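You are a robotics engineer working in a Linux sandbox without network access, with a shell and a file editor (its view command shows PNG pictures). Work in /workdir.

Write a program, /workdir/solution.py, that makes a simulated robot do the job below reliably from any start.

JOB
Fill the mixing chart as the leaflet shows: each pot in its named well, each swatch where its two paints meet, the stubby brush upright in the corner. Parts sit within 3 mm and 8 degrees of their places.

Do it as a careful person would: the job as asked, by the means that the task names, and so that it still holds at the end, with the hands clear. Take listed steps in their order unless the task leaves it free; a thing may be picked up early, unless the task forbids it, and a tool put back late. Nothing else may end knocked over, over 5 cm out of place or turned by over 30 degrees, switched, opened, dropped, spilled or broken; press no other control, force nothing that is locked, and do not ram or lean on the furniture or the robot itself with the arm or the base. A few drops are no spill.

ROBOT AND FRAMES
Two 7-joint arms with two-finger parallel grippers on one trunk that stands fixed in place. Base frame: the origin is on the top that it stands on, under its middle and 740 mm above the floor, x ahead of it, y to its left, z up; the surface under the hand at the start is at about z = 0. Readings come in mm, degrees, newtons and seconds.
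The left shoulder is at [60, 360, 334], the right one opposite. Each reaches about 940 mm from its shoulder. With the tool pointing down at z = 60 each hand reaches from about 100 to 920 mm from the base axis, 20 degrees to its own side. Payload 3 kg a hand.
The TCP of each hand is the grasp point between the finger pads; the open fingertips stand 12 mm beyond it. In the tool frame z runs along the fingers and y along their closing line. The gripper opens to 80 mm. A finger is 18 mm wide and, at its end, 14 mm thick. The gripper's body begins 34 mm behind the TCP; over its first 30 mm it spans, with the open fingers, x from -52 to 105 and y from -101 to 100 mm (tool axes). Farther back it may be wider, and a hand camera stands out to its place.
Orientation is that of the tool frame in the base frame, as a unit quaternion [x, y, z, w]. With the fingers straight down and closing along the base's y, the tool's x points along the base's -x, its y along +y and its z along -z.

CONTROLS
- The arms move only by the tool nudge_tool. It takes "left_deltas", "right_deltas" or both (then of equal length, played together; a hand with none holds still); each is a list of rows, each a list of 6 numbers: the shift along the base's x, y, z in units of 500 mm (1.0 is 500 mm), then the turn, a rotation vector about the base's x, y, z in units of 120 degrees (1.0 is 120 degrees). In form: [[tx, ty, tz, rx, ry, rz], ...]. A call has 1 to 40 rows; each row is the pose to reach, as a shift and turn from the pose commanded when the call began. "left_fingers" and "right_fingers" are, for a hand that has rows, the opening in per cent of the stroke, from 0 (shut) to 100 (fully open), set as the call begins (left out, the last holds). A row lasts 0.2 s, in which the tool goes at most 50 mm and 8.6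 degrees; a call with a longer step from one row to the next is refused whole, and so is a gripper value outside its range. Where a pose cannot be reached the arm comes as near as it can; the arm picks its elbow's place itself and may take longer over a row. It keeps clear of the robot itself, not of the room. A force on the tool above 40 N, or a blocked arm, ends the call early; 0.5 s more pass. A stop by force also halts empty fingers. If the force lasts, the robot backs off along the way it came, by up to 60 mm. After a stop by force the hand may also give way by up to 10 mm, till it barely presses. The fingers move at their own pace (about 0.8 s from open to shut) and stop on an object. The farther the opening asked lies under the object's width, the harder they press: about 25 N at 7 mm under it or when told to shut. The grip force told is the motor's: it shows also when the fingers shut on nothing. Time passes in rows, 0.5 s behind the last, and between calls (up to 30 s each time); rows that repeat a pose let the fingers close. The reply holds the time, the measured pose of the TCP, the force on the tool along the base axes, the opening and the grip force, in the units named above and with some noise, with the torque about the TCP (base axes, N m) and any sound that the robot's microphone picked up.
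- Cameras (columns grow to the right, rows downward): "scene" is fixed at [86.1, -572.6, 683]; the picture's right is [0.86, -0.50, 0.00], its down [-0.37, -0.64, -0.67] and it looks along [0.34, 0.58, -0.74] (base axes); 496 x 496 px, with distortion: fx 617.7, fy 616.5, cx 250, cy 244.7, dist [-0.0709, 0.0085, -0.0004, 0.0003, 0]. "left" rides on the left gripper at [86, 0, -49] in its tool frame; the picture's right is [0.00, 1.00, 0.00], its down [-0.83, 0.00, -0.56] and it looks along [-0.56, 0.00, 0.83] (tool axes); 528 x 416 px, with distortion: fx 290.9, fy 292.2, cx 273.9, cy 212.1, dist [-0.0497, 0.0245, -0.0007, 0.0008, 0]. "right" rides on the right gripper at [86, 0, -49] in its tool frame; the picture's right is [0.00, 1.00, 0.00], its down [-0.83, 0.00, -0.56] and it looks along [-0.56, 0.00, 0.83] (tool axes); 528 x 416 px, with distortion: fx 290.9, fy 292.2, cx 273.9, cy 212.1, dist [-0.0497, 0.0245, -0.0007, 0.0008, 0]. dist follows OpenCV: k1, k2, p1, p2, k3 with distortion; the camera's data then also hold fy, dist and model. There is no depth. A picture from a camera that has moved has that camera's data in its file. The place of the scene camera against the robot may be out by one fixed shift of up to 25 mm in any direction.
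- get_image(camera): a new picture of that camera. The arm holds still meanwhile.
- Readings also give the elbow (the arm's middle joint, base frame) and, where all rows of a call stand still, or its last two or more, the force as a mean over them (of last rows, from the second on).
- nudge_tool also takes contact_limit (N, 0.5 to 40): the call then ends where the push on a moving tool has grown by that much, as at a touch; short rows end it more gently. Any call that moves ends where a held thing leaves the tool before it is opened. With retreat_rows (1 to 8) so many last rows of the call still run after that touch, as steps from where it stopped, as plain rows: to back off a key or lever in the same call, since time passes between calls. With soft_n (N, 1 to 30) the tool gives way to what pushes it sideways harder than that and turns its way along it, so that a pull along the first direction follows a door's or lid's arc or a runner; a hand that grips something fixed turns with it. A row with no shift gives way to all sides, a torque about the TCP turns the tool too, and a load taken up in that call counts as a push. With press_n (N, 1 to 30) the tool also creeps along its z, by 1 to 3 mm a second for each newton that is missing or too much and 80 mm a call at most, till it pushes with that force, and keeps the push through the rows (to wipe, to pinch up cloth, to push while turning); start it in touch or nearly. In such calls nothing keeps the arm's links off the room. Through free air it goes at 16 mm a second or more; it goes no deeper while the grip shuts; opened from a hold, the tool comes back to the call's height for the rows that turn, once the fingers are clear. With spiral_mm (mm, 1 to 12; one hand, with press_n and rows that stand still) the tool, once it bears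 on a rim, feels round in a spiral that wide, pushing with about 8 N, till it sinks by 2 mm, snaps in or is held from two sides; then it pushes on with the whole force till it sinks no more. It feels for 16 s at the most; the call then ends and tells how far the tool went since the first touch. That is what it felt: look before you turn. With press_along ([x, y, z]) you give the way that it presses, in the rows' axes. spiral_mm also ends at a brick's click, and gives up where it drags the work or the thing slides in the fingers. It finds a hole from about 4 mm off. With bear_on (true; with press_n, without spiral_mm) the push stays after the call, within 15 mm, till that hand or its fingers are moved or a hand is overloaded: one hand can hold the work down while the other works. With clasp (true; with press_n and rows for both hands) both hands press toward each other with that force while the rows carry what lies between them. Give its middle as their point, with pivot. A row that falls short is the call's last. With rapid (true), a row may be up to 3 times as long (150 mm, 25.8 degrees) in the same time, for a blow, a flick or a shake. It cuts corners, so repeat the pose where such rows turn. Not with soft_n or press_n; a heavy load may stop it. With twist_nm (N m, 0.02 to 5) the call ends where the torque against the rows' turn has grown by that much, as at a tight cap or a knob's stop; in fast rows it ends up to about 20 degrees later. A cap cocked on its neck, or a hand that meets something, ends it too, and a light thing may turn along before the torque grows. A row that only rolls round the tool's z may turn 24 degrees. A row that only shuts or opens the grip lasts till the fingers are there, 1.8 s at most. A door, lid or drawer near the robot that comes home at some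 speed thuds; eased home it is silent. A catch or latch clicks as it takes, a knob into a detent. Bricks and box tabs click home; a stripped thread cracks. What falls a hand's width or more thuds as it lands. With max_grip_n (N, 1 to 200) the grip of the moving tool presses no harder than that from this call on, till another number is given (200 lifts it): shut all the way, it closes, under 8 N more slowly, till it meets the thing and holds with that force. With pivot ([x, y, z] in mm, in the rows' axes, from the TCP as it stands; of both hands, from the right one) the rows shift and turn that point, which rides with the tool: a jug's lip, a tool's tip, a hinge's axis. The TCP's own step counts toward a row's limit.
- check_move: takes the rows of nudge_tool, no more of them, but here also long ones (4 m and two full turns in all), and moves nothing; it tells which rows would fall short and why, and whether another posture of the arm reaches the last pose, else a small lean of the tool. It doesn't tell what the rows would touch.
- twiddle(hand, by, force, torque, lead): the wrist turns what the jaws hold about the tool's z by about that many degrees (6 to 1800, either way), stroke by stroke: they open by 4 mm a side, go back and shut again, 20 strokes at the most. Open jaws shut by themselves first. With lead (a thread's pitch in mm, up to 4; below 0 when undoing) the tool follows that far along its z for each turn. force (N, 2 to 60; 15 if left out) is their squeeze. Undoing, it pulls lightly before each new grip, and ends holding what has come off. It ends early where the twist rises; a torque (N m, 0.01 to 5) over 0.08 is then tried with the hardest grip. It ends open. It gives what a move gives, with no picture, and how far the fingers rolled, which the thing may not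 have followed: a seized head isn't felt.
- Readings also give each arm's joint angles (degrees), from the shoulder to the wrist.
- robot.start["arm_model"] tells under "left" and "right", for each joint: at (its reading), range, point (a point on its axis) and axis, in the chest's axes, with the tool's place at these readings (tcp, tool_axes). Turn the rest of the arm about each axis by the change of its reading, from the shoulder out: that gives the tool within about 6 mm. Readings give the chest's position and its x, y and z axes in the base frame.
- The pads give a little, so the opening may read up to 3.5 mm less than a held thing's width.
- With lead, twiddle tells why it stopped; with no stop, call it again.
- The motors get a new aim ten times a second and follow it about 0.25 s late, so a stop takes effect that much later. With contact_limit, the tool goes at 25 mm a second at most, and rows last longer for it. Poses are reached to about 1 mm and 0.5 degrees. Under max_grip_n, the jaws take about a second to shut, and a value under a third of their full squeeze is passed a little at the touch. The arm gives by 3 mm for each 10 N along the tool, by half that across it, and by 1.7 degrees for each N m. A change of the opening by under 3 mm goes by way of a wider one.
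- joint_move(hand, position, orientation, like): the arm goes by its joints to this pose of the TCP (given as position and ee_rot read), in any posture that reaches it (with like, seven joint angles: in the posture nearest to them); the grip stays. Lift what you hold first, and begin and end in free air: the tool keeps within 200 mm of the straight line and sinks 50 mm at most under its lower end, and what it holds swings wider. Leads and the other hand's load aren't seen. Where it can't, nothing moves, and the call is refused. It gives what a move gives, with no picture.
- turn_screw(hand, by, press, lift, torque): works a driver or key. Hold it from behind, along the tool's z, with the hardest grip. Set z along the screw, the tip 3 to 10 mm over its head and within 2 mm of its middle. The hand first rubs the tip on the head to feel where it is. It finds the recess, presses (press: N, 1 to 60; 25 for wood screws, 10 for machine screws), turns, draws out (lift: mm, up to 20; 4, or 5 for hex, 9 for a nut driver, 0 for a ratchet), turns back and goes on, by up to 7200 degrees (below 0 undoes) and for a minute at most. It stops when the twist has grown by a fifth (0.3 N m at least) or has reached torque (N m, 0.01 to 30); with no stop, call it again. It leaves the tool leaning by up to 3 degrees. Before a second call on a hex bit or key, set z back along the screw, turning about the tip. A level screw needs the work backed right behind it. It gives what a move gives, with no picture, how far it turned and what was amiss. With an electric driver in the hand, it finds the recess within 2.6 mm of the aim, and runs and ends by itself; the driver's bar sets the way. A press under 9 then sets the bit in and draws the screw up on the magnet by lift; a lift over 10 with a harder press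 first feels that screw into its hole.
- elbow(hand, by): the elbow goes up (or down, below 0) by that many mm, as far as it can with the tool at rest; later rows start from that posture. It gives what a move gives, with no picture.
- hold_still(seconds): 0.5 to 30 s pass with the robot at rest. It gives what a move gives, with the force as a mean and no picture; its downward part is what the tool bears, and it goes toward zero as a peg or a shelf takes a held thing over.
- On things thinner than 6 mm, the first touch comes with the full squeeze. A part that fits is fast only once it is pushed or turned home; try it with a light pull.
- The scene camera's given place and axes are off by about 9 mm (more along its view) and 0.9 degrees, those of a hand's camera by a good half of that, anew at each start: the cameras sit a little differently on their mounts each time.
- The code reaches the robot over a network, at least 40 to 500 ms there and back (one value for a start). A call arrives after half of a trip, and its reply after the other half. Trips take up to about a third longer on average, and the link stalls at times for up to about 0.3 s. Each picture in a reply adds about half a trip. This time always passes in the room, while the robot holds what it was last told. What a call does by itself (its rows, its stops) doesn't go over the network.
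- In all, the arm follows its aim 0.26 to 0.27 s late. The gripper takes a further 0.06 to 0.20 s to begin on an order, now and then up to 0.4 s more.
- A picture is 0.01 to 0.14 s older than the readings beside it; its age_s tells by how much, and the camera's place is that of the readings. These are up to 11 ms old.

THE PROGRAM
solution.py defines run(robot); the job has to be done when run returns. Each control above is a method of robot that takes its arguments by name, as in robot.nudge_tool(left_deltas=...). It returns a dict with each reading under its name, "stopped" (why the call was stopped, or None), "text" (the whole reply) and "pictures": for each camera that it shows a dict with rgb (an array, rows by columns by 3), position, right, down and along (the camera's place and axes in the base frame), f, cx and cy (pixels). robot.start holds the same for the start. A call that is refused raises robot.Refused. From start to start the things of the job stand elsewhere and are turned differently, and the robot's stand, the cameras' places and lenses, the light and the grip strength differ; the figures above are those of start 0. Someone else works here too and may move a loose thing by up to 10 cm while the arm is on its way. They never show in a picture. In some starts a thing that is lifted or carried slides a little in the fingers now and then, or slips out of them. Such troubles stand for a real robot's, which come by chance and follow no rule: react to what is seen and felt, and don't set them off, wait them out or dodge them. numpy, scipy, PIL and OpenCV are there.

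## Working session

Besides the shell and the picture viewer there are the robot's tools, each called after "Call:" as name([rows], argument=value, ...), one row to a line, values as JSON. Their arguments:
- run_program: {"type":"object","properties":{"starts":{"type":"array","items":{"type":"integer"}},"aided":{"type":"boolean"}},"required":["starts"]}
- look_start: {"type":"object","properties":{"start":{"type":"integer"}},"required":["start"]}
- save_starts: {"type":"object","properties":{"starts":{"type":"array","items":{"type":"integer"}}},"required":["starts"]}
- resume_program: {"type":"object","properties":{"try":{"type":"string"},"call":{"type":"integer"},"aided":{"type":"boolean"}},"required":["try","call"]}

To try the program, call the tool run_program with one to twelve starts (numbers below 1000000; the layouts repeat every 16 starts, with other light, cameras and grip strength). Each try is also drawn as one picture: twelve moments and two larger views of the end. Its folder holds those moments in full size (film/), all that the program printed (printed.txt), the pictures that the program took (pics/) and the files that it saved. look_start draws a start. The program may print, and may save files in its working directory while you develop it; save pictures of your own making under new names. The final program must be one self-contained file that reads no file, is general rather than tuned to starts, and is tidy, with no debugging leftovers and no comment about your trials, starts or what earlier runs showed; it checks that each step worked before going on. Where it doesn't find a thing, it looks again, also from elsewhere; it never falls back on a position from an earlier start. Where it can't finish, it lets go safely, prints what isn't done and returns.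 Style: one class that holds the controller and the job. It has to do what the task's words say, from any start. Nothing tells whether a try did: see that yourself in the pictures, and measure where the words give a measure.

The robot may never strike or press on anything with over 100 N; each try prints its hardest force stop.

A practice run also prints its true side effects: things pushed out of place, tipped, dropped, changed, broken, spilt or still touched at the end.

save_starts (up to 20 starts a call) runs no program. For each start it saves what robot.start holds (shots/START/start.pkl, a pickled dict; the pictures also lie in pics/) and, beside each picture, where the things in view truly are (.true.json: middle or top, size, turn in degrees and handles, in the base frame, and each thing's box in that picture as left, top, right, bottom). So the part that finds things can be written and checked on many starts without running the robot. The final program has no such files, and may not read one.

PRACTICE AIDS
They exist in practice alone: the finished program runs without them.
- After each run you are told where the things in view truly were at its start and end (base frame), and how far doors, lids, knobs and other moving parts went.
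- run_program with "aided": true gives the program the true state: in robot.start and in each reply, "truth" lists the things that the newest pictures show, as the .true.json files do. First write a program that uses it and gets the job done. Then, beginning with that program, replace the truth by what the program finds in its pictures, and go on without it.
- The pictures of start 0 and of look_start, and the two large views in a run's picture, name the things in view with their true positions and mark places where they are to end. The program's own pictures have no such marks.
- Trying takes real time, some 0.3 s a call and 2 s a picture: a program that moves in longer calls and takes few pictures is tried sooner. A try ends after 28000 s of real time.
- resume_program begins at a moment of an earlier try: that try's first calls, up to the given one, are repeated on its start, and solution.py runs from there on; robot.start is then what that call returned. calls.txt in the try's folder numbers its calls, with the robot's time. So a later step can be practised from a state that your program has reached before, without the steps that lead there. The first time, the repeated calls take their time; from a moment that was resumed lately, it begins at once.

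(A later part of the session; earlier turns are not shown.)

```bash
cd /workdir && cat src/f_job.py src/z_debug.py src/z_final.py
```

```text
    # ---- Getting to know the table ----

    def find_board(self):
        """Looks from high up, from one place after another, until the board shows."""
        for x, y in product((330, 450), (50, -250, 350)):
            for view in self.look_at((x, y, 0), 450, slant=10, hand="right"):
                seen = self.spot_board(view, pose((x, y, BOARD[2]), -90), 160, 24)
                if seen is not None:
                    self.board = pose((*seen[:2, 3], BOARD[2]), bearing(seen[:3, 0]))
                    return view, seen
        raise RuntimeError("the board is not in sight")

    def find_room(self):
        """Measures the leaflet, the walls and the table's open edge."""
        middle, views = self.board[:3, 3] * (1, 1, 0), []
        for yaw in (0, -25, 25):
            views += self.look_at(middle + (230, 0, 60), 480, yaw, 38, "right")
            self.leaflet = self.spot_leaflet(views)
            if self.leaflet is not None:
                break
        else:
            raise RuntimeError("the leaflet is not in sight")
        aside = self.look_at((450, middle[1] - 450, 0), 500, -20, 20, "right")
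        back = self.spot_line(views + aside, pose(grid(np.arange(self.leaflet[0, 3] + 100, 1100, 3), middle[1], 0), 90))
        edge = self.spot_line(aside, pose(grid(380, np.arange(middle[1] - 250, -1100, -3), 0)))
        views += aside + self.look_at((400, middle[1] + 450, 0), 500, 60, 30, "left")
        side = self.spot_line(views[-1:], pose(grid(380, np.arange(middle[1] + 250, 1200, 3), 0)))
        self.walls = [self.walls[0] if back is None else back[0], self.walls[1] if side is None else side[1]]
        self.table_edge = self.table_edge if edge is None else edge[1] + 15
        return views

    def get_ready(self):
        """Raises the hands, finds board and room, calibrates both cameras on the board and surveys the table."""
        lifts = {hand + "_deltas": np.outer(np.linspace(0.1, 1, 10), [0, 0, (420 - self.tool(hand)[2, 3]) / 500, 0, 0, 0])
                 for hand in HANDS}
        self.call("nudge_tool", **{key: rows.tolist() for key, rows in lifts.items()})
        self.park("left")
        sightings = [self.find_board()]
        views = self.find_room()
        for hand, side in HANDS.items():
            for yaw, slant, distance in ((0, 0, 300), (70, 25, 230), (-70, 25, 230), (0, 35, 220), (0, -15, 210)):
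                for view in self.look_at(self.board[:3, 3], distance, yaw * side, slant, hand):
                    seen = self.spot_board(view, self.board, 28, 2)
                    sightings += [] if seen is None else [(view, seen)]
        if min(sum(view.hand == hand for view, _ in sightings) for hand in HANDS) < 3:
            raise RuntimeError("too few views of the board")
        self.calibrate(sightings)
        for view in views:
            view.frame = view.mount @ self.fix[view.hand]
        self.leaflet = self.fit("leaflet", self.leaflet, views[:1], [], (9, 9, 0.5, 0.5, 0.5, 3))[0]
        self.survey([view for view, _ in sightings] + views)

    def survey(self, views, yaw=0, slant=5):
        """Looks over the whole table and adds the parts that are not yet known."""
        for y, x in product(np.linspace(self.table_edge + 180, self.walls[1] - 200, 4), (self.walls[0] - 240, 200)):
            views = views + self.look_at((x, y, 0), 340, yaw, slant * np.sign(x - 300))
        tiles = self.table_points(36)
        self.scan(views, tiles[~self.over_board(tiles, -10)])

    def seek(self, name, near):
        """Finds a part again: around where it last was, then from elsewhere, then all over the table."""
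        self.frames.pop(name, None)
        tiles, views = self.table_points(36), []
        for yaw, slant, reach in ((0, 10, 150), (50, 20, 220), (-50, -10, 300)):
            views += self.look_at((*near[:2], 0), 200 + reach / 2, yaw, slant)
            self.scan(views, tiles[(norm(tiles - near, axis=1) < reach) & ~self.over_board(tiles, -10)])
            if name in self.frames:
                return
        self.survey(views, 30, 15)

    def track(self, name, view):
        """Fits a part anew in a close view, and tells whether it is still about where it was."""
        kind, old, solids = PARTS[name][0], self.frames[name], self.solids(name)
        turns = span(16, 4) if kind == "swatch" or old[2, 2] < 0.9 else [0]
        frames = pose(old[:3, 3], turns) @ pose(-old[:3, 3]) @ old
        frame, _ = self.search(kind, frames, [view], solids, grid(span(6, 1), span(6, 1), 0))
        frame, support = self.fit(kind, frame, [view], solids)
        costs = self.colour_costs(kind, frame[None], [view], solids)
        self.frames[name] = frame
        return support > 0.3 and costs[name] < min(costs.values()) + 0.5

    # ---- Choosing grasps and places ----

    def slot(self, name, board, yaws=0):
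        """The frame of a part that sits in its place."""
        kind, place, _ = PARTS[name]
        return board @ pose((*place, SIZE[kind][2] / 2 - DEPTH), yaws)

    def grasps(self, name, tilts, skews, shifts):
        """Ways to take a part. The fingers may lean, sit off its middle, or come skew so that closing turns it."""
        kind, frame = PARTS[name][0], self.frames[name]
        size, axes, upright = SIZE[kind], frame[:3, :3], frame[2, 2] > 0.8
        if kind == "swatch":
            lines = [(axes[:, i] * side, size[i]) for i, side in product(range(3), (-1, 1)) if abs(axes[2, i]) < 0.55]
        elif abs(frame[2, 2]) > 0.95:
            lines = [(line, size[0]) for line in (frame @ pose(yaw=np.arange(0, 360, 15)))[:, :3, 0]]
            skews = shifts = (0,)
        else:
            lines = [(unit(np.cross(axes[:, 2], UP)) * side, size[0]) for side in (-1, 1)]
        point = frame[:3, 3] + axes[:, 2] * (GRIP_HEIGHT[kind] - size[2] / 2) * (upright or kind == "brush")
        point[2] = max(point[2], frame[2, 3] + self.lowest(kind, frame) + 16,
                       frame[2, 3] - self.lowest(kind, frame) - 26)
        options = []
        for (line, width), tilt, skew, shift in product(lines, tilts, skews, shifts):
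            fingers = unit(line * line[2] - UP)
            square = pose(point)
            square[:3, :3] = np.c_[np.cross(line, fingers), line, fingers]
            length = abs(square[:3, 0] @ axes) @ size
            if abs(shift) <= length / 2 - 11 and abs(skew) <= length * 0.75:
                square = square @ pose((shift, 0, 0))
                load = Record(name=name, width=width, grip=inv(square @ pose(pitch=tilt)) @ frame)
                options.append(Record(tool=square @ pose(yaw=skew, pitch=tilt), load=load, opening=width + 16 + 10 * bool(skew),
                                      cost=0.5 * abs(tilt) + 2 * abs(skew) + 2 * abs(shift)))
        return options

    def lowest(self, kind, frames):
        """How far below its middle a part's lowest point lies (negative)."""
        upward = abs(frames[..., 2, :3])
        if kind in RINGS:
            return -(norm(upward[..., :2], axis=-1) * SIZE[kind][0] + upward[..., 2] * SIZE[kind][2]) / 2
        return -upward @ SIZE[kind] / 2

    def free_spots(self, name):
        """Open places on the table, near a part, where it could be taken up again in any way."""
        points, solids = self.table_points(30), self.solids(name)[1:]
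        merit = 3 * np.minimum(self.distance(points + UP * 10, solids), 65)
        merit += np.minimum(self.distance(points + UP * 70, solids), 150)
        merit += np.minimum(points[:, 1] - self.table_edge, 100) + np.minimum(points[:, 0], 220)
        merit -= 0.1 * norm(points - self.frames[name][:3, 3], axis=1)
        for model in self.models.values():
            merit += 0.5 * np.minimum(norm(points - model["point"][0], axis=1), 280)
        return points[np.argsort(-merit)[:3]]

    def choose(self, hand, load, frames, costs, start):
        """The cheapest of the frames at which the hand can leave its load, or None."""
        tools, solids = frames @ inv(load.grip), self.solids(load.name)
        more, postures = self.postures(hand, tools, self.hand_spheres(load.width + 8), solids, HOVER)
        costs = costs + more + 0.08 * abs(postures - start).sum(1)
        best = costs.argmin()
        goal = Record(frame=frames[best], joints=postures[best], cost=costs[best])
        return goal if goal.cost < np.inf else None

    def destination(self, hand, load, start, limit=np.inf):
        """The part's place on the chart if it can go there as it is held, else a place on the table, else None."""
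        yaws = np.arange(0, 360, 15 if PARTS[load.name][0] in RINGS else 180)
        goal = self.choose(hand, load, self.slot(load.name, self.board, yaws), 0, start)
        return goal or (self.layover(hand, load, start) if limit > 150 else None)

    def layover(self, hand, load, start):
        """Where to set a part down for a new grasp, turned toward upright about the fingers' closing line."""
        kind, frame = PARTS[load.name][0], self.frames[load.name]
        tool = frame @ inv(load.grip)
        up = np.eye(3)[abs(frame[2, :3]).argmax()] if kind == "swatch" or abs(frame[2, 2]) > 0.7 else (1, 1, 0)
        level = Rotation.align_vectors([UP], [frame[:3, :3] @ (frame[2, :3] * up)])[0].as_rotvec(degrees=True)
        frame, line = moved(frame, np.r_[-frame[:3, 3], level]), Rotation.from_rotvec(level, True).apply(tool[:3, 1])
        options, spots = [], self.free_spots(load.name)
        for turn, whole in ((0, 0), (90, 90), (-90, -90), (68, 90), (-68, -90)):
            if not turn or (frame[2, 2] < 0.7 and (turn == whole or kind != "brush")):
                rest, turned = (moved(frame, np.r_[0, 0, 0, line * angle]) for angle in (whole, turn))
                options.append((150 * (1 - rest[2, 2]) + abs(whole - turn), raised(turned, -self.lowest(kind, turned))))
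        for cost, turned in sorted(options, key=lambda option: option[0]):
            frames = np.concatenate([pose(spot, np.arange(0, 360, 30)) @ turned for spot in spots])
            choice = self.choose(hand, load, frames, 150 + cost, start)
            if choice:
                return choice
        return None

    def plan(self, name, failed):
        """The best hand and grasp for a part, judged by both the taking and the leaving, or None."""
        solids, best, limit = self.solids(), None, np.inf
        for tilts, skews, shifts, enough in (((0,), (0,), (0,), 90), ((-15, 15, 28), (0,), (0,), 90),
                                             ((-28, 40, 48, 54), (0,), (0,), 300),
                                             ((0, -20, 20, 40, 48), (0, -8, 8, -16, 16, -28, 28), (0, -9, 9), 0)):
            grasps = self.grasps(name, tilts, skews, shifts)
            for hand, opening in product(HANDS, sorted({grasp.opening for grasp in grasps})):
                group = [grasp for grasp in grasps if grasp.opening == opening]
                tools, spheres = np.array([grasp.tool for grasp in group]), self.hand_spheres(opening)
                costs, postures = self.postures(hand, tools, spheres, solids, HOVER)
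                costs += [grasp.cost for grasp in group] + 0.03 * abs(postures - self.joints(hand)).sum(1)
                costs += 5 * np.maximum(6 - self.hand_room(tools, spheres, self.solids(name)[1:]), 0)
                costs += 8 * (hand != self.active)
                for other in failed:
                    costs += 200 * (other.hand == hand) * (norm(between(tools, other.tool), axis=1) < 14)
                for i in np.argsort(costs)[:3]:
                    goal = costs[i] < limit and self.destination(hand, group[i].load, postures[i], limit - costs[i])
                    if goal and costs[i] + goal.cost < limit:
                        best, limit = Record(hand=hand, joints=postures[i], **vars(group[i])), costs[i] + goal.cost
            if limit < enough:
                break
        if best: best.cost = limit
        return best

    # ---- Handling ----

    def holding(self):
        return -6 < self.state[self.active + "_width"] - self.load.width < 12

    def pick(self, plan):
        """Looks at the part from just above, grasps it and lifts it; False if it is no longer there."""
        hand, name = plan.hand, plan.load.name
        self.travel(hand, raised(plan.tool, HOVER), plan.joints)
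        self.set_fingers(hand, plan.opening)
        before = self.frames[name]
        if not self.track(name, self.look(hand)):
            self.seek(name, before[:3, 3])
            return False
        tool = self.frames[name] @ inv(before) @ plan.tool
        self.slide(hand, raised(tool, 25), contact_limit=6)
        self.settle(hand, raised(tool, 25), 1.2, 2)
        if self.slide(hand, tool, contact_limit=5):
            raise RuntimeError("the fingers met something on the way down")
        self.settle(hand, tool, 0.8, 3)
        self.set_fingers(hand, 0)
        offset = (inv(self.tool(hand)) @ tool)[:3, 3] * (1, 0, 1)
        self.load = Record(name=name, width=plan.load.width, grip=pose(offset) @ plan.load.grip)
        if not self.holding():
            raise RuntimeError("the fingers did not close on the part")
        self.slide(hand, raised(self.tool(hand), HOVER))
        return True

    def gauge(self, hand, view):
        """Measures how the part sits between the fingers."""
        kind, tool = PARTS[self.load.name][0], self.tool(hand)
        x, z, pitch = grid(span(10, 2), np.arange(-4, 13, 2), span(24, 4)).T
        guess = tool @ self.load.grip
        found, _ = self.search(kind, tool @ pose(np.c_[x, 0 * x, z], 0, pitch) @ self.load.grip, [view], [], np.zeros((1, 3)))
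        fits = [self.fit(kind, frame, [view], [], (2, 1, 1, 0.5, 2, 1), tool[:3, :3]) for frame in (guess, found)]
        frame, support = fits[int(fits[1][1] > fits[0][1] + 0.04)]
        self.load.grip, self.frames[self.load.name] = inv(tool) @ frame, frame
        return support

    def insert(self, hand, goal, view):
        """Sets the held part into its place."""
        name, load = self.load.name, self.load
        parts = [self.body_of(*item) for item in self.frames.items()]
        board, support = self.fit("board", self.board, [view], parts, (5, 5, 1, 0.3, 0.3, 2))
        tool = board @ inv(self.board) @ goal.frame @ inv(load.grip)
        self.slide(hand, raised(tool, DEPTH + 8))
        for attempt in range(6):
            self.settle(hand, raised(tool, DEPTH + 2), 0.3, 8)
            self.slide(hand, raised(tool, -1), contact_limit=2.5)
            if self.tool(hand)[2, 3] - tool[2, 3] < 4:
                break
        self.release(hand)
        self.placed.add(name)

    def release(self, hand):
        width, self.load = self.load.width, None
        self.set_fingers(hand, width + 8)
        self.slide(hand, raised(self.tool(hand), HOVER))

    def set_down(self, hand, goal):
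        tool = goal.frame @ inv(self.load.grip)
        self.slide(hand, raised(tool, 8))
        self.slide(hand, raised(tool, -1), contact_limit=2.5)
        self.release(hand)

    def place(self, name):
        for attempt in range(4):
            if name in self.placed:
                return
            plan = self.plan(name, [])
            if self.pick(plan):
                hand = plan.hand
                goal = self.destination(hand, self.load, self.joints(hand))
                self.travel(hand, raised(goal.frame @ inv(self.load.grip), HOVER), goal.joints)
                view = self.look(hand)
                self.gauge(hand, view)
                if self.over_board(goal.frame[:3, 3]):
                    self.insert(hand, goal, view)
                else:
                    self.set_down(hand, goal)

    def run(self):
        self.get_ready()
        for name in PARTS:
            self.place(name)
        self.park(self.active)


import pickle, time, traceback, copy
np.set_printoptions(precision=2, suppress=True, linewidth=200)
def _d(T):
    return '%s y%.0f t%.0f' % (T[:3, 3].round(1), np.degrees(np.arctan2(-T[0, 1], T[1, 1])), np.degrees(np.arctan2(T[2, 0], -T[2, 2])))
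class Debug(MixingChart):
    def __init__(self, robot):
        self.f = open('log.txt', 'w'); self.n = 0; self.t0 = time.time(); self.shots = []; self.events = []
        super().__init__(robot)
    def log(self, *a):
        print('%4d %6.1f %5.0f' % (self.n, self.state['t'], time.time() - self.t0), *a, file=self.f, flush=True)
    def call(self, control, **a):
        self.n += 1
        try: r = super().call(control, **a)
        except self.robot.Refused as e:
            self.log('REFUSED', control, a, e); raise
        h = self.active or 'left'
        if control == 'joint_move':
            self.log('  jm', h, _d(self.tool(h)), 'err', norm(self.tool(h)[:3, 3] - a['position']).round(1), 'dq', abs(self.joints(h) - a['like']).max().round(0), self.joints(h).round(), 'w', self.state[h + '_width'], r or '')
        if r and 'touch' not in r and 'contact' not in r: self.log('STOP', control, r, self.state[h + '_contact_force'], self.state['text'][:300].replace('\n', ' | '))
        if any(w in self.state['text'] for w in ('sound', 'thud', 'click', 'heard')): self.log('SOUND', [l for l in self.state['text'].split('\n') if any(w in l for w in ('sound', 'thud', 'click', 'heard'))])
        return r
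    def slide(self, hand, goal, *a, **k):
        q = self.joints(hand); r = super().slide(hand, goal, *a, **k)
        self.log('  sl', goal[:3, 3].round(1), 'err', between(goal, self.tool(hand)), k or '', 'F', self.state[hand + '_contact_force'], 'dq', abs(self.joints(hand) - q).max().round(0), 'w', self.state[hand + '_width'], r or '')
        return r
    def set_fingers(self, hand, width):
        super().set_fingers(hand, width); self.log('  fingers', width, self.state[hand + '_width'], self.state[hand + '_grip_force'], 'F', self.state[hand + '_contact_force'])
    def develop(self, hand, picture):
        if hasattr(self, 'load'):
            self.n += 1
            self.shots.append(copy.deepcopy(dict(n=self.n, hand=hand, pic={k: v for k, v in picture.items() if k != 'rgb'}, state={k: v for k, v in self.state.items() if k not in ('pictures', 'truth')},
                 **{k: getattr(self, k) for k in ('fix', 'board', 'leaflet', 'walls', 'table_edge', 'frames', 'placed', 'load', 'active')})))
            self.log('  look', hand, len(self.shots) - 1)
        return super().develop(hand, picture)
    def calibrate(self, s):
        super().calibrate(s); self.log('CAL', len(s), self.board[:3, 3], bearing(self.board[:3, 0]).round(2), [between(pose(), f) for f in self.fix.values()], self.walls, self.table_edge, self.leaflet[:3, 3])
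    def scan(self, *a, **k):
        old = set(self.frames); super().scan(*a, **k)
        self.log('SCAN', {n: (self.frames[n][:3, 3].round().tolist(), self.frames[n][2, 2].round(1).item()) for n in self.frames if n not in old}, 'missing', [n for n in PARTS if n not in self.frames])
    def plan(self, name, *a, **k):
        p = super().plan(name, *a, **k)
        self.log('PLAN', name, self.frames[name][:3, 3], p and (p.hand, _d(p.tool), p.opening, round(p.cost))); return p
    def track(self, name, view):
        old = self.frames[name]; r = super().track(name, view)
        self.log('TRACK', name, r, between(old, self.frames.get(name, old)), self.sup); return r
    def fit(self, kind, start, *a, **k):
        r = super().fit(kind, start, *a, **k); self.sup = round(r[1], 2)
        if kind == 'board' and self.load: self.log('BOARD', between(start, r[0]), self.sup)
        return r
    def gauge(self, hand, view):
        old = self.load.grip; r = super().gauge(hand, view)
        self.log('GAUGE', self.load.name, between(old, self.load.grip), r); return r
    def seek(self, name, *a):
        self.log('SEEK', name); self.events.append('seek ' + name); return super().seek(name, *a)
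def run(robot):
    J = Debug(robot)
    try: J.run()
    except Exception: J.log(traceback.format_exc()); print('CRASH', traceback.format_exc()[-200:])
    pickle.dump(J.shots, open('shots.pkl', 'wb'))
    print('placed', len(J.placed), 'calls', J.n, 't', J.state['t'], 'real', round(time.time() - J.t0), J.events)
def run(robot):
    MixingChart(robot).run()
```

```bash
cd /workdir && ls runs runs/011_start0 && cat runs/011_start0/log.txt | cut -c1-260 | sed -n 1,400p | grep -v "  look" | tail -n +28 | head -110
```

```text
runs:
002_start1
003_start0
004_start0
005_start0
006_start0
007_start0
008_start1
008_start10
008_start11
008_start12
008_start2
008_start3
008_start4
008_start5
008_start6
008_start7
008_start8
008_start9
009_start13
009_start14
009_start15
010_start9
011_start0
011_start5

runs/011_start0:
calls.txt
film
film.png
log.txt
pics
printed.txt
shots.pkl
solution.py
  60   94.0    62   jm right [528.6  28.8 253.1] y0 t29 err 0.5 dq 1.0 [31. 30.  4. 86. 14. 88. 31.] w 79.9 
  63   98.4    65   jm right [265.   29.1 245.9] y0 t39 err 0.4 dq 4.0 [ 45.   3.   6. 129.  30.  77.  36.] w 79.9 
  66  102.4    67   jm right [ 340.2 -369.9  470. ] y0 t-0 err 0.2 dq 0.0 [ -2. -51.  -0. 141.   0.  90.  -2.] w 79.9 
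  67  104.2    68   jm left [450.1 340.9 396.3] y-0 t14 err 0.5 dq 1.0 [  2. -21.   1. 128.   1.  86.   1.] w 80.1 
  68  105.9    69   jm left [528.3 300.4 253.5] y-0 t29 err 0.5 dq 3.0 [  3.  10.   3. 116.   2.  84.   5.] w 80.1 
  71  109.5    71   jm left [264.  300.9 245.8] y-0 t39 err 0.8 dq 1.0 [ 10. -27.   0. 159.   6.  88.   8.] w 80.1 
  74  113.2    73   jm left [528.2 573.6 252.9] y0 t29 err 0.9 dq 2.0 [-18.  16.  -3. 108.  -9.  84. -18.] w 80.1 
  77  116.9    76   jm left [264.5 573.3 245.6] y-0 t39 err 0.6 dq 3.0 [-31. -16.  -2. 150. -21.  82. -23.] w 80.1 
  79  118.1    95 SCAN {'yellow pot': ([360.0, 426.0, 17.0], 1.0), 'white pot': ([311.0, 372.0, 17.0], 1.0), 'red pot': ([368.0, 488.0, 17.0], 1.0), 'magenta pot': ([131.0, 110.0, 17.0], 1.0), 'blue pot': ([435.0, 373.0, 17.0], 1.0), 'brush': ([488.0, 565.0, 4
  79  118.1    98 PLAN yellow pot [360.25 426.39  17.5 ] ('left', '[360.2 426.4  26. ] y30 t28', np.float64(46.0), 38)
  80  140.4   104   jm left [360.  426.3  75.9] y30 t28 err 0.3 dq 3.0 [-21.   7.   5. 154.   9.  46.   7.] w 80.1 
  81  142.1   105   fingers 46.0 45.9 0.0 F [-0.2, -0.1, -0.4]
  83  143.3   106 TRACK yellow pot [ True] [-0.81 -0.02  0.   -0.    0.    0.  ] 0.87
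  84  145.2   107   sl [359.4 426.4  51. ] err [ 1.26 -0.87  0.    0.05  0.06 -0.03] {'contact_limit': 6} F [-0.1, 0.3, -0.4] dq 5.0 w 45.9 
  85  146.1   107   sl [359.4 426.4  51. ] err [-0.74  0.23 -1.1   0.08 -0.05 -0.02]  F [-1.0, 0.1, -0.6] dq 0.0 w 45.9 
  86  147.8   108   sl [359.4 426.4  26. ] err [-1.64 -0.17  0.5   0.05  0.06 -0.03] {'contact_limit': 5} F [0.1, 0.5, 0.3] dq 5.0 w 45.9 
  87  148.6   108   sl [359.4 426.4  26. ] err [ 0.56  0.43  0.8  -0.41  0.05  0.07]  F [-0.2, 0.3, -0.2] dq 1.0 w 45.9 
  88  150.1   109   fingers 0 29.4 25.2 F [0.5, -0.6, -1.1]
  89  151.4   110   sl [359.8 426.8  76.7] err [ 0.3   0.7   0.1   0.08 -0.21  0.12]  F [-1.4, -0.6, -0.7] dq 10.0 w 29.4 
  90  153.5   112   jm left [421.8 230.9  91.5] y0 t28 err 0.4 dq 1.0 [ 13.  14.   3. 140.   9.  54.  10.] w 29.4 
  92  154.6   114 GAUGE yellow pot [-0.78 -0.69 -0.16 -0.2  -0.07 -0.43] 0.782288245435031
  92  154.6   114 BOARD [ 0.33  0.04  0.12 -0.01  0.03  0.01] 0.92
  93  156.4   115   sl [421.5 232.   57.5] err [-0.28 -1.31 -1.62  0.05 -0.19 -0.11]  F [0.1, -0.7, 0.8] dq 5.0 w 29.4 
  94  157.3   115   sl [421.5 232.   51.5] err [-0.18  1.29  0.38  0.05 -0.19 -0.11]  F [-0.4, 0.7, -0.5] dq 1.0 w 29.4 
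  95  158.2   116   sl [421.5 232.   51.5] err [ 0.82 -0.11  0.38 -0.28  0.03 -0.03]  F [1.0, -0.3, -0.7] dq 0.0 w 29.4 
  96  159.0   117   sl [421.5 232.   51.5] err [-0.88 -0.51  0.18  0.39  0.25 -0.2 ]  F [0.5, 0.3, -0.6] dq 1.0 w 29.4 
  97  159.9   117   sl [421.5 232.   51.5] err [-0.08  0.49  1.08 -0.28  0.04  0.44]  F [0.1, 0.0, 0.1] dq 1.0 w 29.4 
  98  160.8   118   sl [421.5 232.   51.5] err [ 0.42 -0.01 -1.22  0.17 -0.19 -0.14]  F [0.3, -0.6, 0.5] dq 1.0 w 29.4 
  99  161.7   119   sl [421.5 232.   51.5] err [ 0.32 -0.51  1.38 -0.28  0.03 -0.03]  F [0.1, -0.6, -0.2] dq 0.0 w 29.4 
 100  162.5   119   sl [421.5 232.   51.5] err [-0.48  0.29 -0.82  0.17  0.14 -0.14]  F [0.2, 0.2, -0.8] dq 0.0 w 29.4 
 101  163.4   120   sl [421.5 232.   51.5] err [-0.08  1.09 -0.42  0.06  0.14 -0.12]  F [-0.1, 0.7, 0.4] dq 0.0 w 29.4 
 102  164.5   120   sl [421.5 232.   40.5] err [-0.68 -0.01  0.58 -0.25 -0.32  0.55] {'contact_limit': 2.5} F [-0.4, -1.0, 0.3] dq 2.0 w 29.4 
 103  166.0   121   fingers 38.0 38.0 0.1 F [0.6, 0.3, 0.3]
 104  167.2   122   sl [420.8 232.1  91.2] err [ 1.2   0.2   0.8   0.11 -0.11 -0.03]  F [-0.1, 0.6, -0.6] dq 8.0 w 38.0 
 104  167.2   124 PLAN magenta pot [131.28 109.6   17.5 ] ('right', '[131.3 109.6  26. ] y105 t0', np.float64(46.0), 49)
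 105  171.0   125   jm left [438.6 299.7 304.4] y-1 t14 err 0.4 dq 0.0 [  5. -19.   2. 141.   5.  72.   4.] w 38.0 
 106  172.9   126   jm left [339.7 370.5 469.9] y0 t-0 err 0.6 dq 0.0 [ -2. -51.  -0. 141.  -0.  90.  -2.] w 38.0 
 107  174.8   127   jm right [ 427.9 -120.1  292.5] y49 t6 err 0.5 dq 0.0 [ 22. -15.  16. 141. -13.  57.  -3.] w 79.9 
 108  176.7   128   jm right [131.  109.9  76.1] y105 t0 err 0.4 dq 1.0 [ 47.  21.  31. 140. -27.  24.  -4.] w 79.9 
 109  178.4   128   fingers 46.0 46.2 0.1 F [0.3, 0.6, 0.5]
 111  179.5   130 TRACK magenta pot [ True] [-0.01 -0.57  0.    0.    0.   -0.  ] 0.88
 112  181.5   130   sl [131.3 109.   51. ] err [ 0.53 -0.43  1.1  -0.07 -0.09  0.11] {'contact_limit': 6} F [-0.8, 0.0, 0.1] dq 4.0 w 46.2 
 113  183.2   131   sl [131.3 109.   26. ] err [-0.27  0.37 -1.5   0.12  0.34 -0.3 ] {'contact_limit': 5} F [0.2, -0.9, -0.1] dq 4.0 w 46.2 
 114  184.9   132   fingers 0 29.1 25.5 F [0.7, -0.2, 0.5]
 115  186.2   133   sl [131.3 110.   74.4] err [-0.6   0.1   0.2  -0.09  0.07 -0.07]  F [0.3, -0.7, -0.1] dq 8.0 w 29.1 
 116  188.2   135   jm right [422.3 170.6  88.9] y60 t-0 err 0.8 dq 1.0 [ 55.  35.   1. 106.  -1.  39.  -4.] w 29.1 
 118  189.4   137 GAUGE magenta pot [-0.13 -0.71 -0.38 -0.08 -1.08 -0.  ] 0.6497177913271147
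 118  189.4   137 BOARD [ 0.18  0.27  0.06 -0.    0.07  0.02] 0.93
 119  191.0   138   sl [421.4 170.6  54.5] err [ 0.09 -0.75 -0.3   0.16  0.18 -0.02]  F [-0.1, 0.4, -0.1] dq 4.0 w 29.1 
 120  191.9   138   sl [421.4 170.6  48.5] err [-0.01  0.65 -0.9  -0.22 -0.3  -0.01]  F [0.9, -0.2, -0.2] dq 1.0 w 29.1 
 121  192.8   139   sl [421.4 170.6  48.5] err [0.09 0.65 0.3  0.   0.22 0.08]  F [1.2, 0.5, -0.1] dq 0.0 w 29.1 
 122  193.6   140   sl [421.4 170.6  48.5] err [0.59 0.25 0.1  0.   0.23 0.14]  F [-0.6, -0.7, -0.5] dq 0.0 w 29.1 
 123  194.5   140   sl [421.4 170.6  48.5] err [ 0.09 -0.65  0.1   0.15 -0.49 -0.01]  F [-0.7, 0.4, 0.0] dq 1.0 w 29.1 
 124  195.4   141   sl [421.4 170.6  48.5] err [-1.01 -0.35 -0.1   0.12  0.02 -0.27]  F [0.3, -0.3, -1.0] dq 1.0 w 29.1 
 125  196.3   142   sl [421.4 170.6  48.5] err [ 0.69 -0.35  0.6  -0.08 -0.09  0.14]  F [-0.6, 0.7, 0.4] dq 0.0 w 29.1 
 126  197.1   143   sl [421.4 170.6  48.5] err [-0.21  0.15 -0.4  -0.14  0.01 -0.02]  F [-0.1, 0.3, -0.2] dq 0.0 w 29.1 
 127  198.0   143   sl [421.4 170.6  48.5] err [-0.21  0.15 -0.3  -0.14  0.01 -0.02]  F [-0.6, 0.2, -0.6] dq 0.0 w 29.1 
 128  199.5   145 STOP nudge_tool stopped in row 1 (right hand): the force on the tool changed by as much as was asked; the commanded pose now lies on the row's line, as far along as the tool got [-0.1, 0.3, 0.5] t: 199.5 | left_position: [340.1, 370.2, 469.7]
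 128  199.5   145   sl [421.4 170.6  37.5] err [ 0.29 -0.15  1.2  -0.04  0.07 -0.02] {'contact_limit': 2.5} F [-0.1, 0.3, 0.5] dq 1.0 w 29.1 stopped in row 1 (right hand): the force on the tool changed by as much as was asked; the commanded pose now lies on th
 129  200.9   145   fingers 38.0 37.8 0.0 F [0.6, -0.3, -0.3]
 130  202.2   146   sl [422.2 170.   88.7] err [-1.9  -0.3  -1.   -0.1  -0.06  0.  ]  F [0.5, 1.1, 0.1] dq 6.0 w 37.8 
 130  202.2   151 PLAN green pot [209.49 465.22  17.5 ] ('left', '[209.5 465.2  26. ] y30 t54', np.float64(46.0), 69)
 131  209.0   153   jm right [ 514.3 -132.2  357.4] y30 t1 err 0.7 dq 3.0 [ 29.  -7.  -2. 123.  -1.  65.  -2.] w 37.8 
 132  211.1   154   jm right [ 339.8 -370.7  469.8] y0 t-0 err 0.8 dq 0.0 [ -2. -51.  -0. 142.  -0.  89.  -2.] w 37.8 
 133  212.9   155   jm left [347.9 454.5 254.1] y15 t27 err 0.2 dq 0.0 [-17. -20.  -0. 150.  -1.  78.  -2.] w 38.0 
 134  214.7   156   jm left [209.6 465.2  75.6] y30 t54 err 0.4 dq 1.0 [-31.  11.  -1. 158.  -2.  65.  -1.] w 38.0 
 135  216.1   157   fingers 46.0 46.3 0.1 F [-0.6, 0.7, 0.4]
 137  217.3   158 TRACK green pot [ True] [-0.67  1.01 -0.   -0.    0.    0.  ] 0.84
 138  219.2   159   sl [208.8 466.2  51. ] err [ 0.48  0.78 -0.1   0.17  0.03  0.23] {'contact_limit': 6} F [0.0, 0.4, -0.1] dq 5.0 w 46.3 
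 139  220.9   160   sl [208.8 466.2  26. ] err [0.38 0.28 1.4  0.1  0.11 0.12] {'contact_limit': 5} F [-0.4, 0.2, 1.0] dq 5.0 w 46.3 
 140  222.6   161   fingers 0 28.9 25.1 F [0.7, 0.6, 0.0]
 141  223.9   162   sl [209.3 466.5  77.5] err [-0.7  -0.9   0.4   0.04 -0.15 -0.01]  F [-0.1, 0.8, -0.2] dq 11.0 w 28.9 
 142  226.0   164   jm left [383.3 358.3  83.2] y1 t54 err 0.6 dq 1.0 [  0.  24.  -0. 131.   0.  79.   1.] w 28.9 
 143  228.5   166   jm left [421.3 108.1  91.7] y-30 t54 err 1.3 dq 1.0 [ 32.  37.   2. 105.   2.  92.   3.] w 28.9 
 145  229.7   168 GAUGE green pot [-7.83  0.36  5.33 -0.01  6.63 -0.06] 0.7963814544677734
 145  229.7   168 BOARD [ 0.21 -0.04  0.19 -0.01 -0.01 -0.02] 0.92
 146  232.0   169   sl [419.7 107.8  67.6] err [-0.27 -2.84  0.4   0.1  -0.11 -0.37]  F [-0.7, -0.2, -0.8] dq 11.0 w 28.9 
 147  232.9   170   sl [419.7 107.8  61.6] err [ 0.63  0.66  0.    0.07 -0.15  0.15]  F [-0.4, 0.2, 0.7] dq 1.0 w 28.9 
 148  233.8   171   sl [419.7 107.8  61.6] err [-0.77  0.46 -1.    0.07 -0.15  0.15]  F [0.3, 0.5, 0.8] dq 0.0 w 28.9 
 149  234.7   171   sl [419.7 107.8  61.6] err [ 0.43 -0.04 -0.1  -0.4   0.09  0.14]  F [0.1, 0.0, -0.9] dq 0.0 w 28.9 
 150  235.5   172   sl [419.7 107.8  61.6] err [ 0.33 -0.54  0.6   0.38  0.34 -0.32]  F [-0.3, -1.0, 0.6] dq 1.0 w 28.9 
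 151  236.4   173   sl [419.7 107.8  61.6] err [-0.67  0.56  0.6   0.07 -0.15  0.15]  F [0.2, 0.7, -0.8] dq 1.0 w 28.9 
 152  237.3   173   sl [419.7 107.8  61.6] err [-0.67  0.36 -1.1   0.07 -0.15  0.15]  F [-0.6, 0.6, 0.4] dq 0.0 w 28.9 
 153  238.2   174   sl [419.7 107.8  61.6] err [ 0.23 -0.14  0.2  -0.32  0.11 -0.28]  F [0.0, -0.7, -0.7] dq 1.0 w 28.9 
 154  239.0   174   sl [419.7 107.8  61.6] err [ 0.33  0.46 -0.1   0.09 -0.05  0.16]  F [0.4, 0.3, -1.2] dq 0.0 w 28.9 
 155  240.1   175   sl [419.7 107.8  50.6] err [ 1.53 -0.14 -1.2   0.09 -0.05  0.16] {'contact_limit': 2.5} F [0.6, -0.3, -0.6] dq 2.0 w 28.9 
 156  241.8   176   fingers 38.0 37.9 0.1 F [-0.2, -0.2, 0.4]
 157  243.1   177   sl [421.2 107.7  99.4] err [-0.1   2.4   1.4  -0.03 -0.1  -0.01]  F [-1.2, 1.1, 0.1] dq 6.0 w 37.9 
 157  243.1   178 PLAN black pot [429.05 467.37  17.5 ] ('left', '[429.  467.4  26. ] y15 t-0', np.float64(46.0), 33)
 158  246.2   179   jm left [475.  294.3  68.4] y-7 t24 err 0.6 dq 0.0 [  8.  20.   1. 135.   1.  49.   1.] w 37.9 
 159  247.9   180   jm left [428.6 467.4  76. ] y15 t0 err 0.4 dq 1.0 [-16.   8.   0. 158.   1.  14.  -2.] w 37.9 
 160  249.4   181   fingers 46.0 45.7 0.0 F [-0.4, 0.1, 0.1]
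 162  250.5   182 TRACK black pot [ True] [-1.32  0.79  0.    0.   -0.   -0.  ] 0.77
 163  252.5   183   sl [427.7 468.2  51. ] err [ 0.58  0.24 -0.6  -0.    0.   -0.05] {'contact_limit': 6} F [-0.2, 0.0, 0.5] dq 5.0 w 45.7 
 164  254.2   183   sl [427.7 468.2  26. ] err [-1.62 -0.16  1.5  -0.    0.   -0.05] {'contact_limit': 5} F [0.3, -0.1, -0.2] dq 5.0 w 45.7 
 165  255.0   184   sl [427.7 468.2  26. ] err [ 0.98 -0.56 -0.2  -0.    0.   -0.05]  F [0.4, -0.4, 0.4] dq 1.0 w 45.7 
 166  255.9   184   sl [427.7 468.2  26. ] err [-0.42 -0.06 -0.5  -0.    0.   -0.07]  F [-0.9, 0.3, 0.5] dq 0.0 w 45.7 
 167  257.4   185   fingers 0 29.0 25.0 F [0.2, 0.0, 0.4]
 168  258.4   186   sl [427.4 468.1  75.6] err [-1.    1.   -0.1   0.    0.    0.01]  F [0.7, -0.3, -1.1] dq 11.0 w 29.0 
 169  260.5   188   jm left [482.3 268.1  82.4] y-15 t0 err 0.4 dq 1.0 [ 12.  12.   0. 150.  -0.  19.  -2.] w 29.0 
 170  262.3   190   jm left [420.9  45.4  89.9] y-45 t-0 err 0.3 dq 1.0 [ 40.  15.   1. 142.  -0.  23.  -3.] w 29.0 
 172  263.5   192 GAUGE black pot [-1.14 -0.1   0.36 -0.19 -0.2  -0.  ] 0.6652852420149178
 172  263.5   192 BOARD [ 0.13 -0.12  0.22  0.   -0.    0.04] 0.93
 173  265.1   193   sl [420.7  46.2  56.7] err [ 0.52  0.15 -0.4   0.19 -0.11  0.4 ]  F [-0.1, -1.1, -1.6] dq 6.0 w 29.0 
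 174  265.9   194   sl [420.7  46.2  50.7] err [-0.18  0.25  0.4  -0.2   0.18 -0.22]  F [0.3, -1.2, 0.0] dq 1.0 w 29.0 
 175  266.8   194   sl [420.7  46.2  50.7] err [-0.78  0.85 -0.5   0.18 -0.11 -0.22]  F [-0.2, -0.6, -1.1] dq 1.0 w 29.0 
 176  267.7   195   sl [420.7  46.2  50.7] err [-0.38 -0.65  0.4  -0.19  0.18  0.29]  F [-0.1, -0.2, 0.1] dq 1.0 w 29.0 
 177  268.6   195   sl [420.7  46.2  50.7] err [ 0.72 -0.45  0.    0.18 -0.11 -0.07]  F [-0.8, 0.0, 0.1] dq 1.0 w 29.0 
 178  269.4   196   sl [420.7  46.2  50.7] err [-0.98 -0.95 -0.3   0.18 -0.11 -0.22]  F [0.5, -0.1, -0.7] dq 0.0 w 29.0 
 179  270.3   197   sl [420.7  46.2  50.7] err [ 0.52  1.15 -0.1  -0.34  0.11  0.29]  F [0.0, 0.2, -0.2] dq 1.0 w 29.0 
```

```bash
cd /workdir && cat runs/011_start5/log.txt | cut -c1-420 | tail -n 45; cat dev/vt.py; cat mont.py
```

```text
  95  160.7   121   sl [420.9 181.9  50.9] err [ 0.78  0.53  0.57 -0.02  0.01  0.23]  F [-0.7, -0.6, 0.1] dq 0.0 w 29.6 
  96  161.6   121   sl [420.9 181.9  50.9] err [-0.52 -0.77  0.37 -0.02  0.01  0.23]  F [0.5, -0.7, -0.3] dq 0.0 w 29.6 
  97  162.5   122   sl [420.9 181.9  50.9] err [ 0.38  0.33 -1.13 -0.03  0.01 -0.28]  F [0.1, 0.4, -0.6] dq 1.0 w 29.6 
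  98  163.3   123   sl [420.9 181.9  50.9] err [ 0.58  0.23  1.17 -0.02  0.01  0.23]  F [0.7, 0.1, -0.2] dq 0.0 w 29.6 
  99  164.2   123   sl [420.9 181.9  50.9] err [-0.62 -0.87 -0.13 -0.03  0.01 -0.28]  F [0.2, -0.5, 0.0] dq 0.0 w 29.6 
 100  165.1   124   sl [420.9 181.9  50.9] err [ 0.98  0.93 -0.23  0.13  0.07 -0.02]  F [0.2, 0.7, 0.0] dq 1.0 w 29.6 
 101  166.4   125 STOP nudge_tool stopped in row 1 (left hand): the force on the tool changed by as much as was asked; the commanded pose now lies on the row's line, as far along as the tool got [-0.6, -0.4, 0.0] t: 166.4 | left_position: [420.7, 182.3, 46.2] | left_ee_rot: [0.383, 0.924, 0.003, -0.006] | left_contact_force: [-0.6, -0.4, 0.0] | left_ft_torque: [0.02, -0.01, 0.0] | left_width: 29.6 | left_grip_force: 
 101  166.4   125   sl [420.9 181.9  39.9] err [-0.22  0.43  6.27  0.13  0.07 -0.02] {'contact_limit': 2.5} F [-0.6, -0.4, 0.0] dq 1.0 w 29.6 stopped in row 1 (left hand): the force on the tool changed by as much as was asked; the commanded pose now lies on the row's line, as far along as the tool got
 102  167.2   125   sl [420.9 181.9  50.9] err [ 0.58 -0.67  0.77  0.23  0.02 -0.02]  F [0.4, 0.3, -0.8] dq 1.0 w 29.6 
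 103  168.1   126   sl [420.9 181.9  50.9] err [-0.62  0.53 -0.33 -0.24  0.09 -0.02]  F [0.6, -1.2, -0.4] dq 1.0 w 29.6 
 104  169.0   127   sl [420.9 181.9  50.9] err [ 0.88  0.53 -0.33  0.23  0.02 -0.02]  F [-0.1, -0.1, -0.1] dq 1.0 w 29.6 
 105  169.9   127   sl [420.9 181.9  50.9] err [ 0.48  0.53  0.57 -0.28 -0.01 -0.02]  F [-0.3, -0.1, -0.6] dq 1.0 w 29.6 
 106  170.8   128   sl [420.9 181.9  50.9] err [-0.92 -0.67 -0.03  0.23  0.02 -0.02]  F [-0.3, 0.5, -0.3] dq 1.0 w 29.6 
 107  171.7   128   sl [420.9 181.9  50.9] err [-1.02 -0.57 -0.23  0.23  0.02 -0.02]  F [-0.2, 0.1, -0.6] dq 0.0 w 29.6 
 108  172.6   129   sl [420.9 181.9  50.9] err [-0.02  0.63 -1.23 -0.28 -0.01 -0.02]  F [0.4, 0.2, -0.3] dq 1.0 w 29.6 
 109  173.4   130   sl [420.9 181.9  50.9] err [ 0.08 -0.57 -0.23 -0.28 -0.01 -0.02]  F [0.2, 0.8, -0.5] dq 0.0 w 29.6 
 110  175.1   131 STOP nudge_tool stopped in row 1 (left hand): the force on the tool changed by as much as was asked; the commanded pose now lies on the row's line, as far along as the tool got [-0.9, -0.1, 0.5] t: 175.1 | left_position: [421.3, 181.1, 39.8] | left_ee_rot: [0.382, 0.924, 0.004, -0.006] | left_contact_force: [-0.9, -0.1, 0.5] | left_ft_torque: [0.02, -0.04, 0.0] | left_width: 29.6 | left_grip_force: 
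 110  175.1   131   sl [420.9 181.9  39.9] err [ 0.38 -0.77 -0.13  0.23  0.02  0.08] {'contact_limit': 2.5} F [-0.9, -0.1, 0.5] dq 2.0 w 29.6 stopped in row 1 (left hand): the force on the tool changed by as much as was asked; the commanded pose now lies on the row's line, as far along as the tool got
 111  176.6   131   fingers 38.0 38.3 0.2 F [0.3, 0.1, -0.7]
 112  177.8   132   sl [420.5 181.2  88.9] err [ 0.  -0.7  0.4  0.   0.   0. ]  F [0.3, 0.4, -0.9] dq 10.0 w 38.3 
 112  177.8   133 PLAN magenta pot [185.73 271.16  17.5 ] ('right', '[185.7 271.2  26. ] y105 t0', np.float64(46.0), 36)
 113  180.7   134   jm left [455.4 277.7 289.5] y-22 t0 err 0.4 dq 0.0 [ 11. -22.   1. 148.  -1.  54. -10.] w 38.3 
 114  182.6   135   jm left [339.8 369.8 470.2] y0 t-0 err 0.3 dq 0.0 [ -2. -51.   0. 141.  -0.  89.  -2.] w 38.3 
 115  184.9   136   jm right [461.8 -41.7 353.4] y53 t-0 err 0.2 dq 1.0 [ 37.  -7.   1. 123.   0.  64. -14.] w 79.9 
 116  184.9   136 REFUSED joint_move {'hand': 'right', 'position': [185.72950772886108, 271.16067736225995, 75.99956646424667], 'like': [78.70242749820443, 36.94450951523012, 0.04284269407343991, 105.47114291358163, -0.03889671456059091, 37.586095805612516, -26.23159990064583], 'orientation': [0.7933561133672336, -0.6087578150450407, -1.2805990758605668e-06, 1.6689249492953909e-06]} it found no way there; nothing mov
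 117  184.9   136 REFUSED joint_move {'hand': 'right', 'position': [185.72950772886108, 271.16067736225995, 75.99956646424667], 'like': [78.70242749820443, 36.94450951523012, 0.04284269407343988, 105.47114291358163, -0.038896714560590906, 37.586095805612516, -26.23159990064583], 'orientation': [0.7933561133672336, -0.6087578150450407, -1.2805990758605668e-06, 1.6689249492953909e-06]} it found no way there; nothing mo
 118  184.9   137 REFUSED joint_move {'hand': 'right', 'position': [185.72950772886117, 271.16067736226034, 75.99956646424653], 'like': [78.70071386282287, 36.93113256548579, 0.04280949111627497, 105.49594508297062, -0.03886235266921109, 37.57467056983827, -26.23335670061754], 'orientation': [0.7933561133673198, -0.6087578150449284, -1.2805990758735567e-06, 1.6689249492767778e-06]} it found no way there; nothing move
 119  184.9   137 REFUSED joint_move {'hand': 'right', 'position': [185.72950772886085, 271.1606773622597, 120.99956646424643], 'like': [78.69894274068425, 31.966644629921653, 0.04556359853184244, 106.07922863818492, -0.03301211063263129, 41.95587380980372, -26.236939197744036], 'orientation': [0.7933561133673198, -0.6087578150449283, -1.280599075843541e-06, 1.6689249493474328e-06]} it found no way there; nothing mov
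 119  184.9   137 Traceback (most recent call last):
  File "solution.py", line 1092, in run
    try: J.run()
         ~~~~~^^
  File "solution.py", line 1032, in run
    self.place(name)
    ~~~~~~~~~~^^^^^^
  File "solution.py", line 1018, in place
    if self.pick(plan):
       ~~~~~~~~~^^^^^^
  File "solution.py", line 956, in pick
    self.travel(hand, raised(plan.tool, HOVER), plan.joints)
    ~~~~~~~~~~~^^^^^^^^^^^^^^^^^^^^^^^^^^^^^^^^^^^^^^^^^^^^^
  File "solution.py", line 706, in travel
    raise RuntimeError("the arm refuses the way")
RuntimeError: the arm refuses the way

import sys,glob,pickle,time; sys.path.insert(0,'/workdir/dev')
exec(''.join(open(f).read() for f in sorted(glob.glob('/workdir/src/[a-y]_*.py'))))
np.set_printoptions(precision=2,suppress=True,linewidth=170)
def mk(J,h,r,im):
    J.state.update(r); return J.develop(h,im['pictures'][h])
def yaw_of(T): return np.degrees(np.arctan2(T[1,0],T[0,0]))
def overlay(J,view,items,scale=2,crop=None,solids=[]):
    I=(np.clip(view.light/np.percentile(view.light,99),0,1)**(1/2.2)*255).astype(np.uint8)[:,:,::-1]
    I=cv2.resize(I,None,fx=scale,fy=scale,interpolation=cv2.INTER_CUBIC)
    for kind,T in items:
        _,px,n,sh=J.trace(view,kind,T[None],solids)
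        for p in px[0][sh[0]]: cv2.circle(I,tuple(np.round(((p+.5)*scale-.5)*16).astype(int)),16,(0,255,255),-1,cv2.LINE_AA,4)
    if crop:
        c=(J.project(view,items[0][1][:3,3])*scale).astype(int); I=cv2.getRectSubPix(I,(crop,crop),tuple(map(float,c)))
    return I[::-1,::-1].copy()
def sheet(ims,cols,out='/workdir/pics/m.png'):
    ims=list(ims)
    while len(ims)%cols: ims.append(0*ims[0])
    cv2.imwrite(out,np.vstack([np.hstack(ims[i:i+cols]) for i in range(0,len(ims),cols)]))
import sys,cv2,numpy as np,os
def mont(files,out,cols=3,scale=1.0,flip=True):
    ims=[]
    for f in files:
        im=cv2.imread(f)
        if flip and 'scene' not in f: im=im[::-1,::-1].copy()
        im=cv2.resize(im,(int(528*scale),int(416*scale)),interpolation=cv2.INTER_CUBIC if scale>1 else cv2.INTER_AREA)
        cv2.putText(im,os.path.basename(f)[:-4],(4,16),0,.5,(0,255,255),1)
        ims.append(im)
    while len(ims)%cols: ims.append(np.zeros_like(ims[0]))
    cv2.imwrite(out,np.vstack([np.hstack(ims[i:i+cols]) for i in range(0,len(ims),cols)]))
if __name__=='__main__':
    mont(sys.argv[4:],sys.argv[1],int(sys.argv[2]),float(sys.argv[3]))
```

```bash
cd /workdir && cat runs/011_start0/log.txt | cut -c1-230 | grep -v "  look" | tail -n +138 | grep -v "  sl" | head -70; grep REFUSED runs/011_start5/log.txt | head -1 | cut -c380-900
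```

```text
 182  273.6   199 STOP nudge_tool stopped in row 1 (left hand): the force on the tool changed by as much as was asked; the commanded pose now lies on the row's line, as far along as the tool got [0.1, 0.8, -0.3] t: 273.6 | left_po
 183  275.0   200   fingers 38.0 38.2 0.0 F [0.1, -0.2, -0.2]
 184  276.3   203 PLAN white pot [310.82 372.19  17.5 ] ('right', '[310.8 372.2  26. ] y75 t0', np.float64(46.0), 45)
 185  280.5   205   jm left [471.6 216.8 309.3] y-22 t-0 err 0.5 dq 0.0 [ 19. -18.   0. 141.  -0.  56.  -3.] w 38.2 
 186  282.4   206   jm left [339.5 370.  469.8] y0 t-0 err 0.5 dq 0.0 [ -2. -51.  -0. 142.  -0.  89.  -2.] w 38.2 
 187  285.8   208   jm right [493.  -90.5 352.7] y38 t-0 err 1.0 dq 0.0 [ 32.  -7.   0. 124.  -0.  63.  -6.] w 37.8 
 188  287.9   209   jm right [322.5 222.9  76. ] y75 t0 err 0.4 dq 0.0 [ 66.  36.   0. 106.  -0.  37.  -9.] w 37.8 
 189  290.0   210   jm right [310.6 371.4  76.3] y75 t-0 err 0.9 dq 1.0 [70. 61.  1. 61. -1. 58. -3.] w 37.8 
 190  291.5   211   fingers 46.0 45.7 0.0 F [0.0, 0.5, 0.0]
 192  292.7   212 TRACK white pot False [ 4.9  -6.25 -0.    0.    0.    0.  ] 0.03
 192  292.7   212 SEEK white pot
 193  295.7   214   jm right [322.7 222.6  76.5] y75 t-0 err 0.3 dq 1.0 [ 64.  36.   2. 107.  -2.  37.  -8.] w 45.7 
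 194  298.0   215   jm right [494.2 -93.2 351.9] y37 t0 err 0.8 dq 5.0 [ 36.  -7.  -4. 124.  -1.  63.  -5.] w 45.7 
 195  300.9   217   jm right [ 340.2 -369.6  470. ] y0 t0 err 0.4 dq 0.0 [ -2. -50.  -0. 141.  -0.  90.  -2.] w 45.7 
 196  302.6   218   jm left [320.8 372.6 190. ] y0 t24 err 0.4 dq 0.0 [ -2. -22.  -0. 162.  -1.  64.  -1.] w 38.2 
 197  304.3   218   fingers 80.0 79.4 0.0 F [0.2, -0.2, 0.4]
 199  305.4   220 SCAN {'white pot': ([378.0, 374.0, 17.0], 1.0)} missing []
 199  305.4   225 PLAN white pot [377.62 374.05  17.5 ] ('right', '[377.6 374.1  26. ] y60 t0', np.float64(46.0), 53)
 200  312.3   227   jm left [340.  370.  469.9] y0 t-0 err 0.1 dq 0.0 [ -2. -51.  -0. 141.  -0.  89.  -2.] w 79.4 
 201  315.6   229   jm right [507.9 -97.8 358.2] y30 t0 err 0.8 dq 1.0 [ 29.  -6.   1. 122.   0.  64.   0.] w 45.7 
 202  317.7   230   jm right [362.1 223.8  76.2] y60 t-0 err 0.9 dq 1.0 [ 62.  39.   1. 102.  -1.  39.   3.] w 45.7 
 203  319.6   231   jm right [383.5 317.4  76. ] y60 t-0 err 1.0 dq 1.0 [63. 55.  2. 72. -2. 53.  5.] w 45.7 
 204  321.3   232   jm right [377.9 373.5  76.3] y60 t0 err 0.7 dq 2.0 [66. 71.  2. 42. -2. 67.  7.] w 45.7 
 205  322.6   232   fingers 46.0 45.7 0.1 F [0.4, -0.3, -0.6]
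 207  323.8   234 TRACK white pot [ True] [ 0.6  -0.64  0.    0.    0.   -0.  ] 0.84
 213  332.5   238   fingers 0 29.0 25.0 F [0.1, 0.8, 0.1]
 215  336.1   241   jm right [369.  294.1  90.9] y60 t0 err 0.6 dq 3.0 [63. 48.  2. 82. -2. 50.  6.] w 29.0 
 217  337.2   243 GAUGE white pot [-0.02 -0.73  0.36 -0.21  0.86  0.01] 0.7434317270914713
 217  337.2   243 BOARD [ 0.13  0.24 -0.   -0.05  0.01 -0.01] 0.95
 227  347.1   252 STOP nudge_tool stopped in row 1 (right hand): the force on the tool changed by as much as was asked; the commanded pose now lies on the row's line, as far along as the tool got [-1.4, 0.5, 0.5] t: 347.1 | left_p
 236  355.6   260 STOP nudge_tool stopped in row 1 (right hand): the force on the tool changed by as much as was asked; the commanded pose now lies on the row's line, as far along as the tool got [-0.1, 0.2, 0.1] t: 355.6 | left_p
 237  357.2   261   fingers 38.0 38.2 0.0 F [0.3, -0.2, -0.2]
 238  358.5   269 PLAN blue pot [434.81 372.85  17.5 ] ('right', '[434.8 372.8  26. ] y75 t-15', np.float64(46.0), 46)
 239  367.8   273   jm right [434.5 372.5  74.9] y75 t-15 err 1.2 dq 0.0 [ 61.  64.   2.  59.   2.  42. -14.] w 38.2 
 240  369.3   273   fingers 46.0 46.1 0.0 F [0.2, 0.3, -1.3]
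 242  370.4   274 TRACK blue pot [ True] [ 0.09 -0.26  0.    0.    0.   -0.  ] 0.87
 248  378.4   278   fingers 0 29.4 25.2 F [-0.1, 0.4, 0.1]
 250  380.8   280   jm right [436.6 372.3  74.6] y75 t-15 err 141.6 dq 42.0 [ 61.  64.   3.  59.   2.  42. -14.] w 0.4 stopped (right hand): the held thing left the tool; the commanded pose is now the measured one
 250  380.8   280 STOP joint_move stopped (right hand): the held thing left the tool; the commanded pose is now the measured one [1.3, 0.0, 1.0] t: 380.8 | left_position: [340.1, 370.2, 470.2] | left_ee_rot: [-0.001, 1.0, -0.002, 
 250  380.8   280 Traceback (most recent call last):
  File "solution.py", line 1092, in run
    try: J.run()
         ~~~~~^^
  File "solution.py", line 1032, in run
    self.place(name)
    ~~~~~~~~~~^^^^^^
  File "solution.py", line 1021, in place
    self.travel(hand, raised(goal.frame @ inv(self.load.grip), HOVER), goal.joints)
    ~~~~~~~~~~~^^^^^^^^^^^^^^^^^^^^^^^^^^^^^^^^^^^^^^^^^^^^^^^^^^^^^^^^^^^^^^^^^^^^
  File "solution.py", line 701, in travel
    raise RuntimeError(f"stopped on the way: {self.state['stopped']}")
RuntimeError: stopped on the way: stopped (right hand): the held thing left the tool; the commanded pose is now the measured one

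e-06]} it found no way there; nothing moved
```

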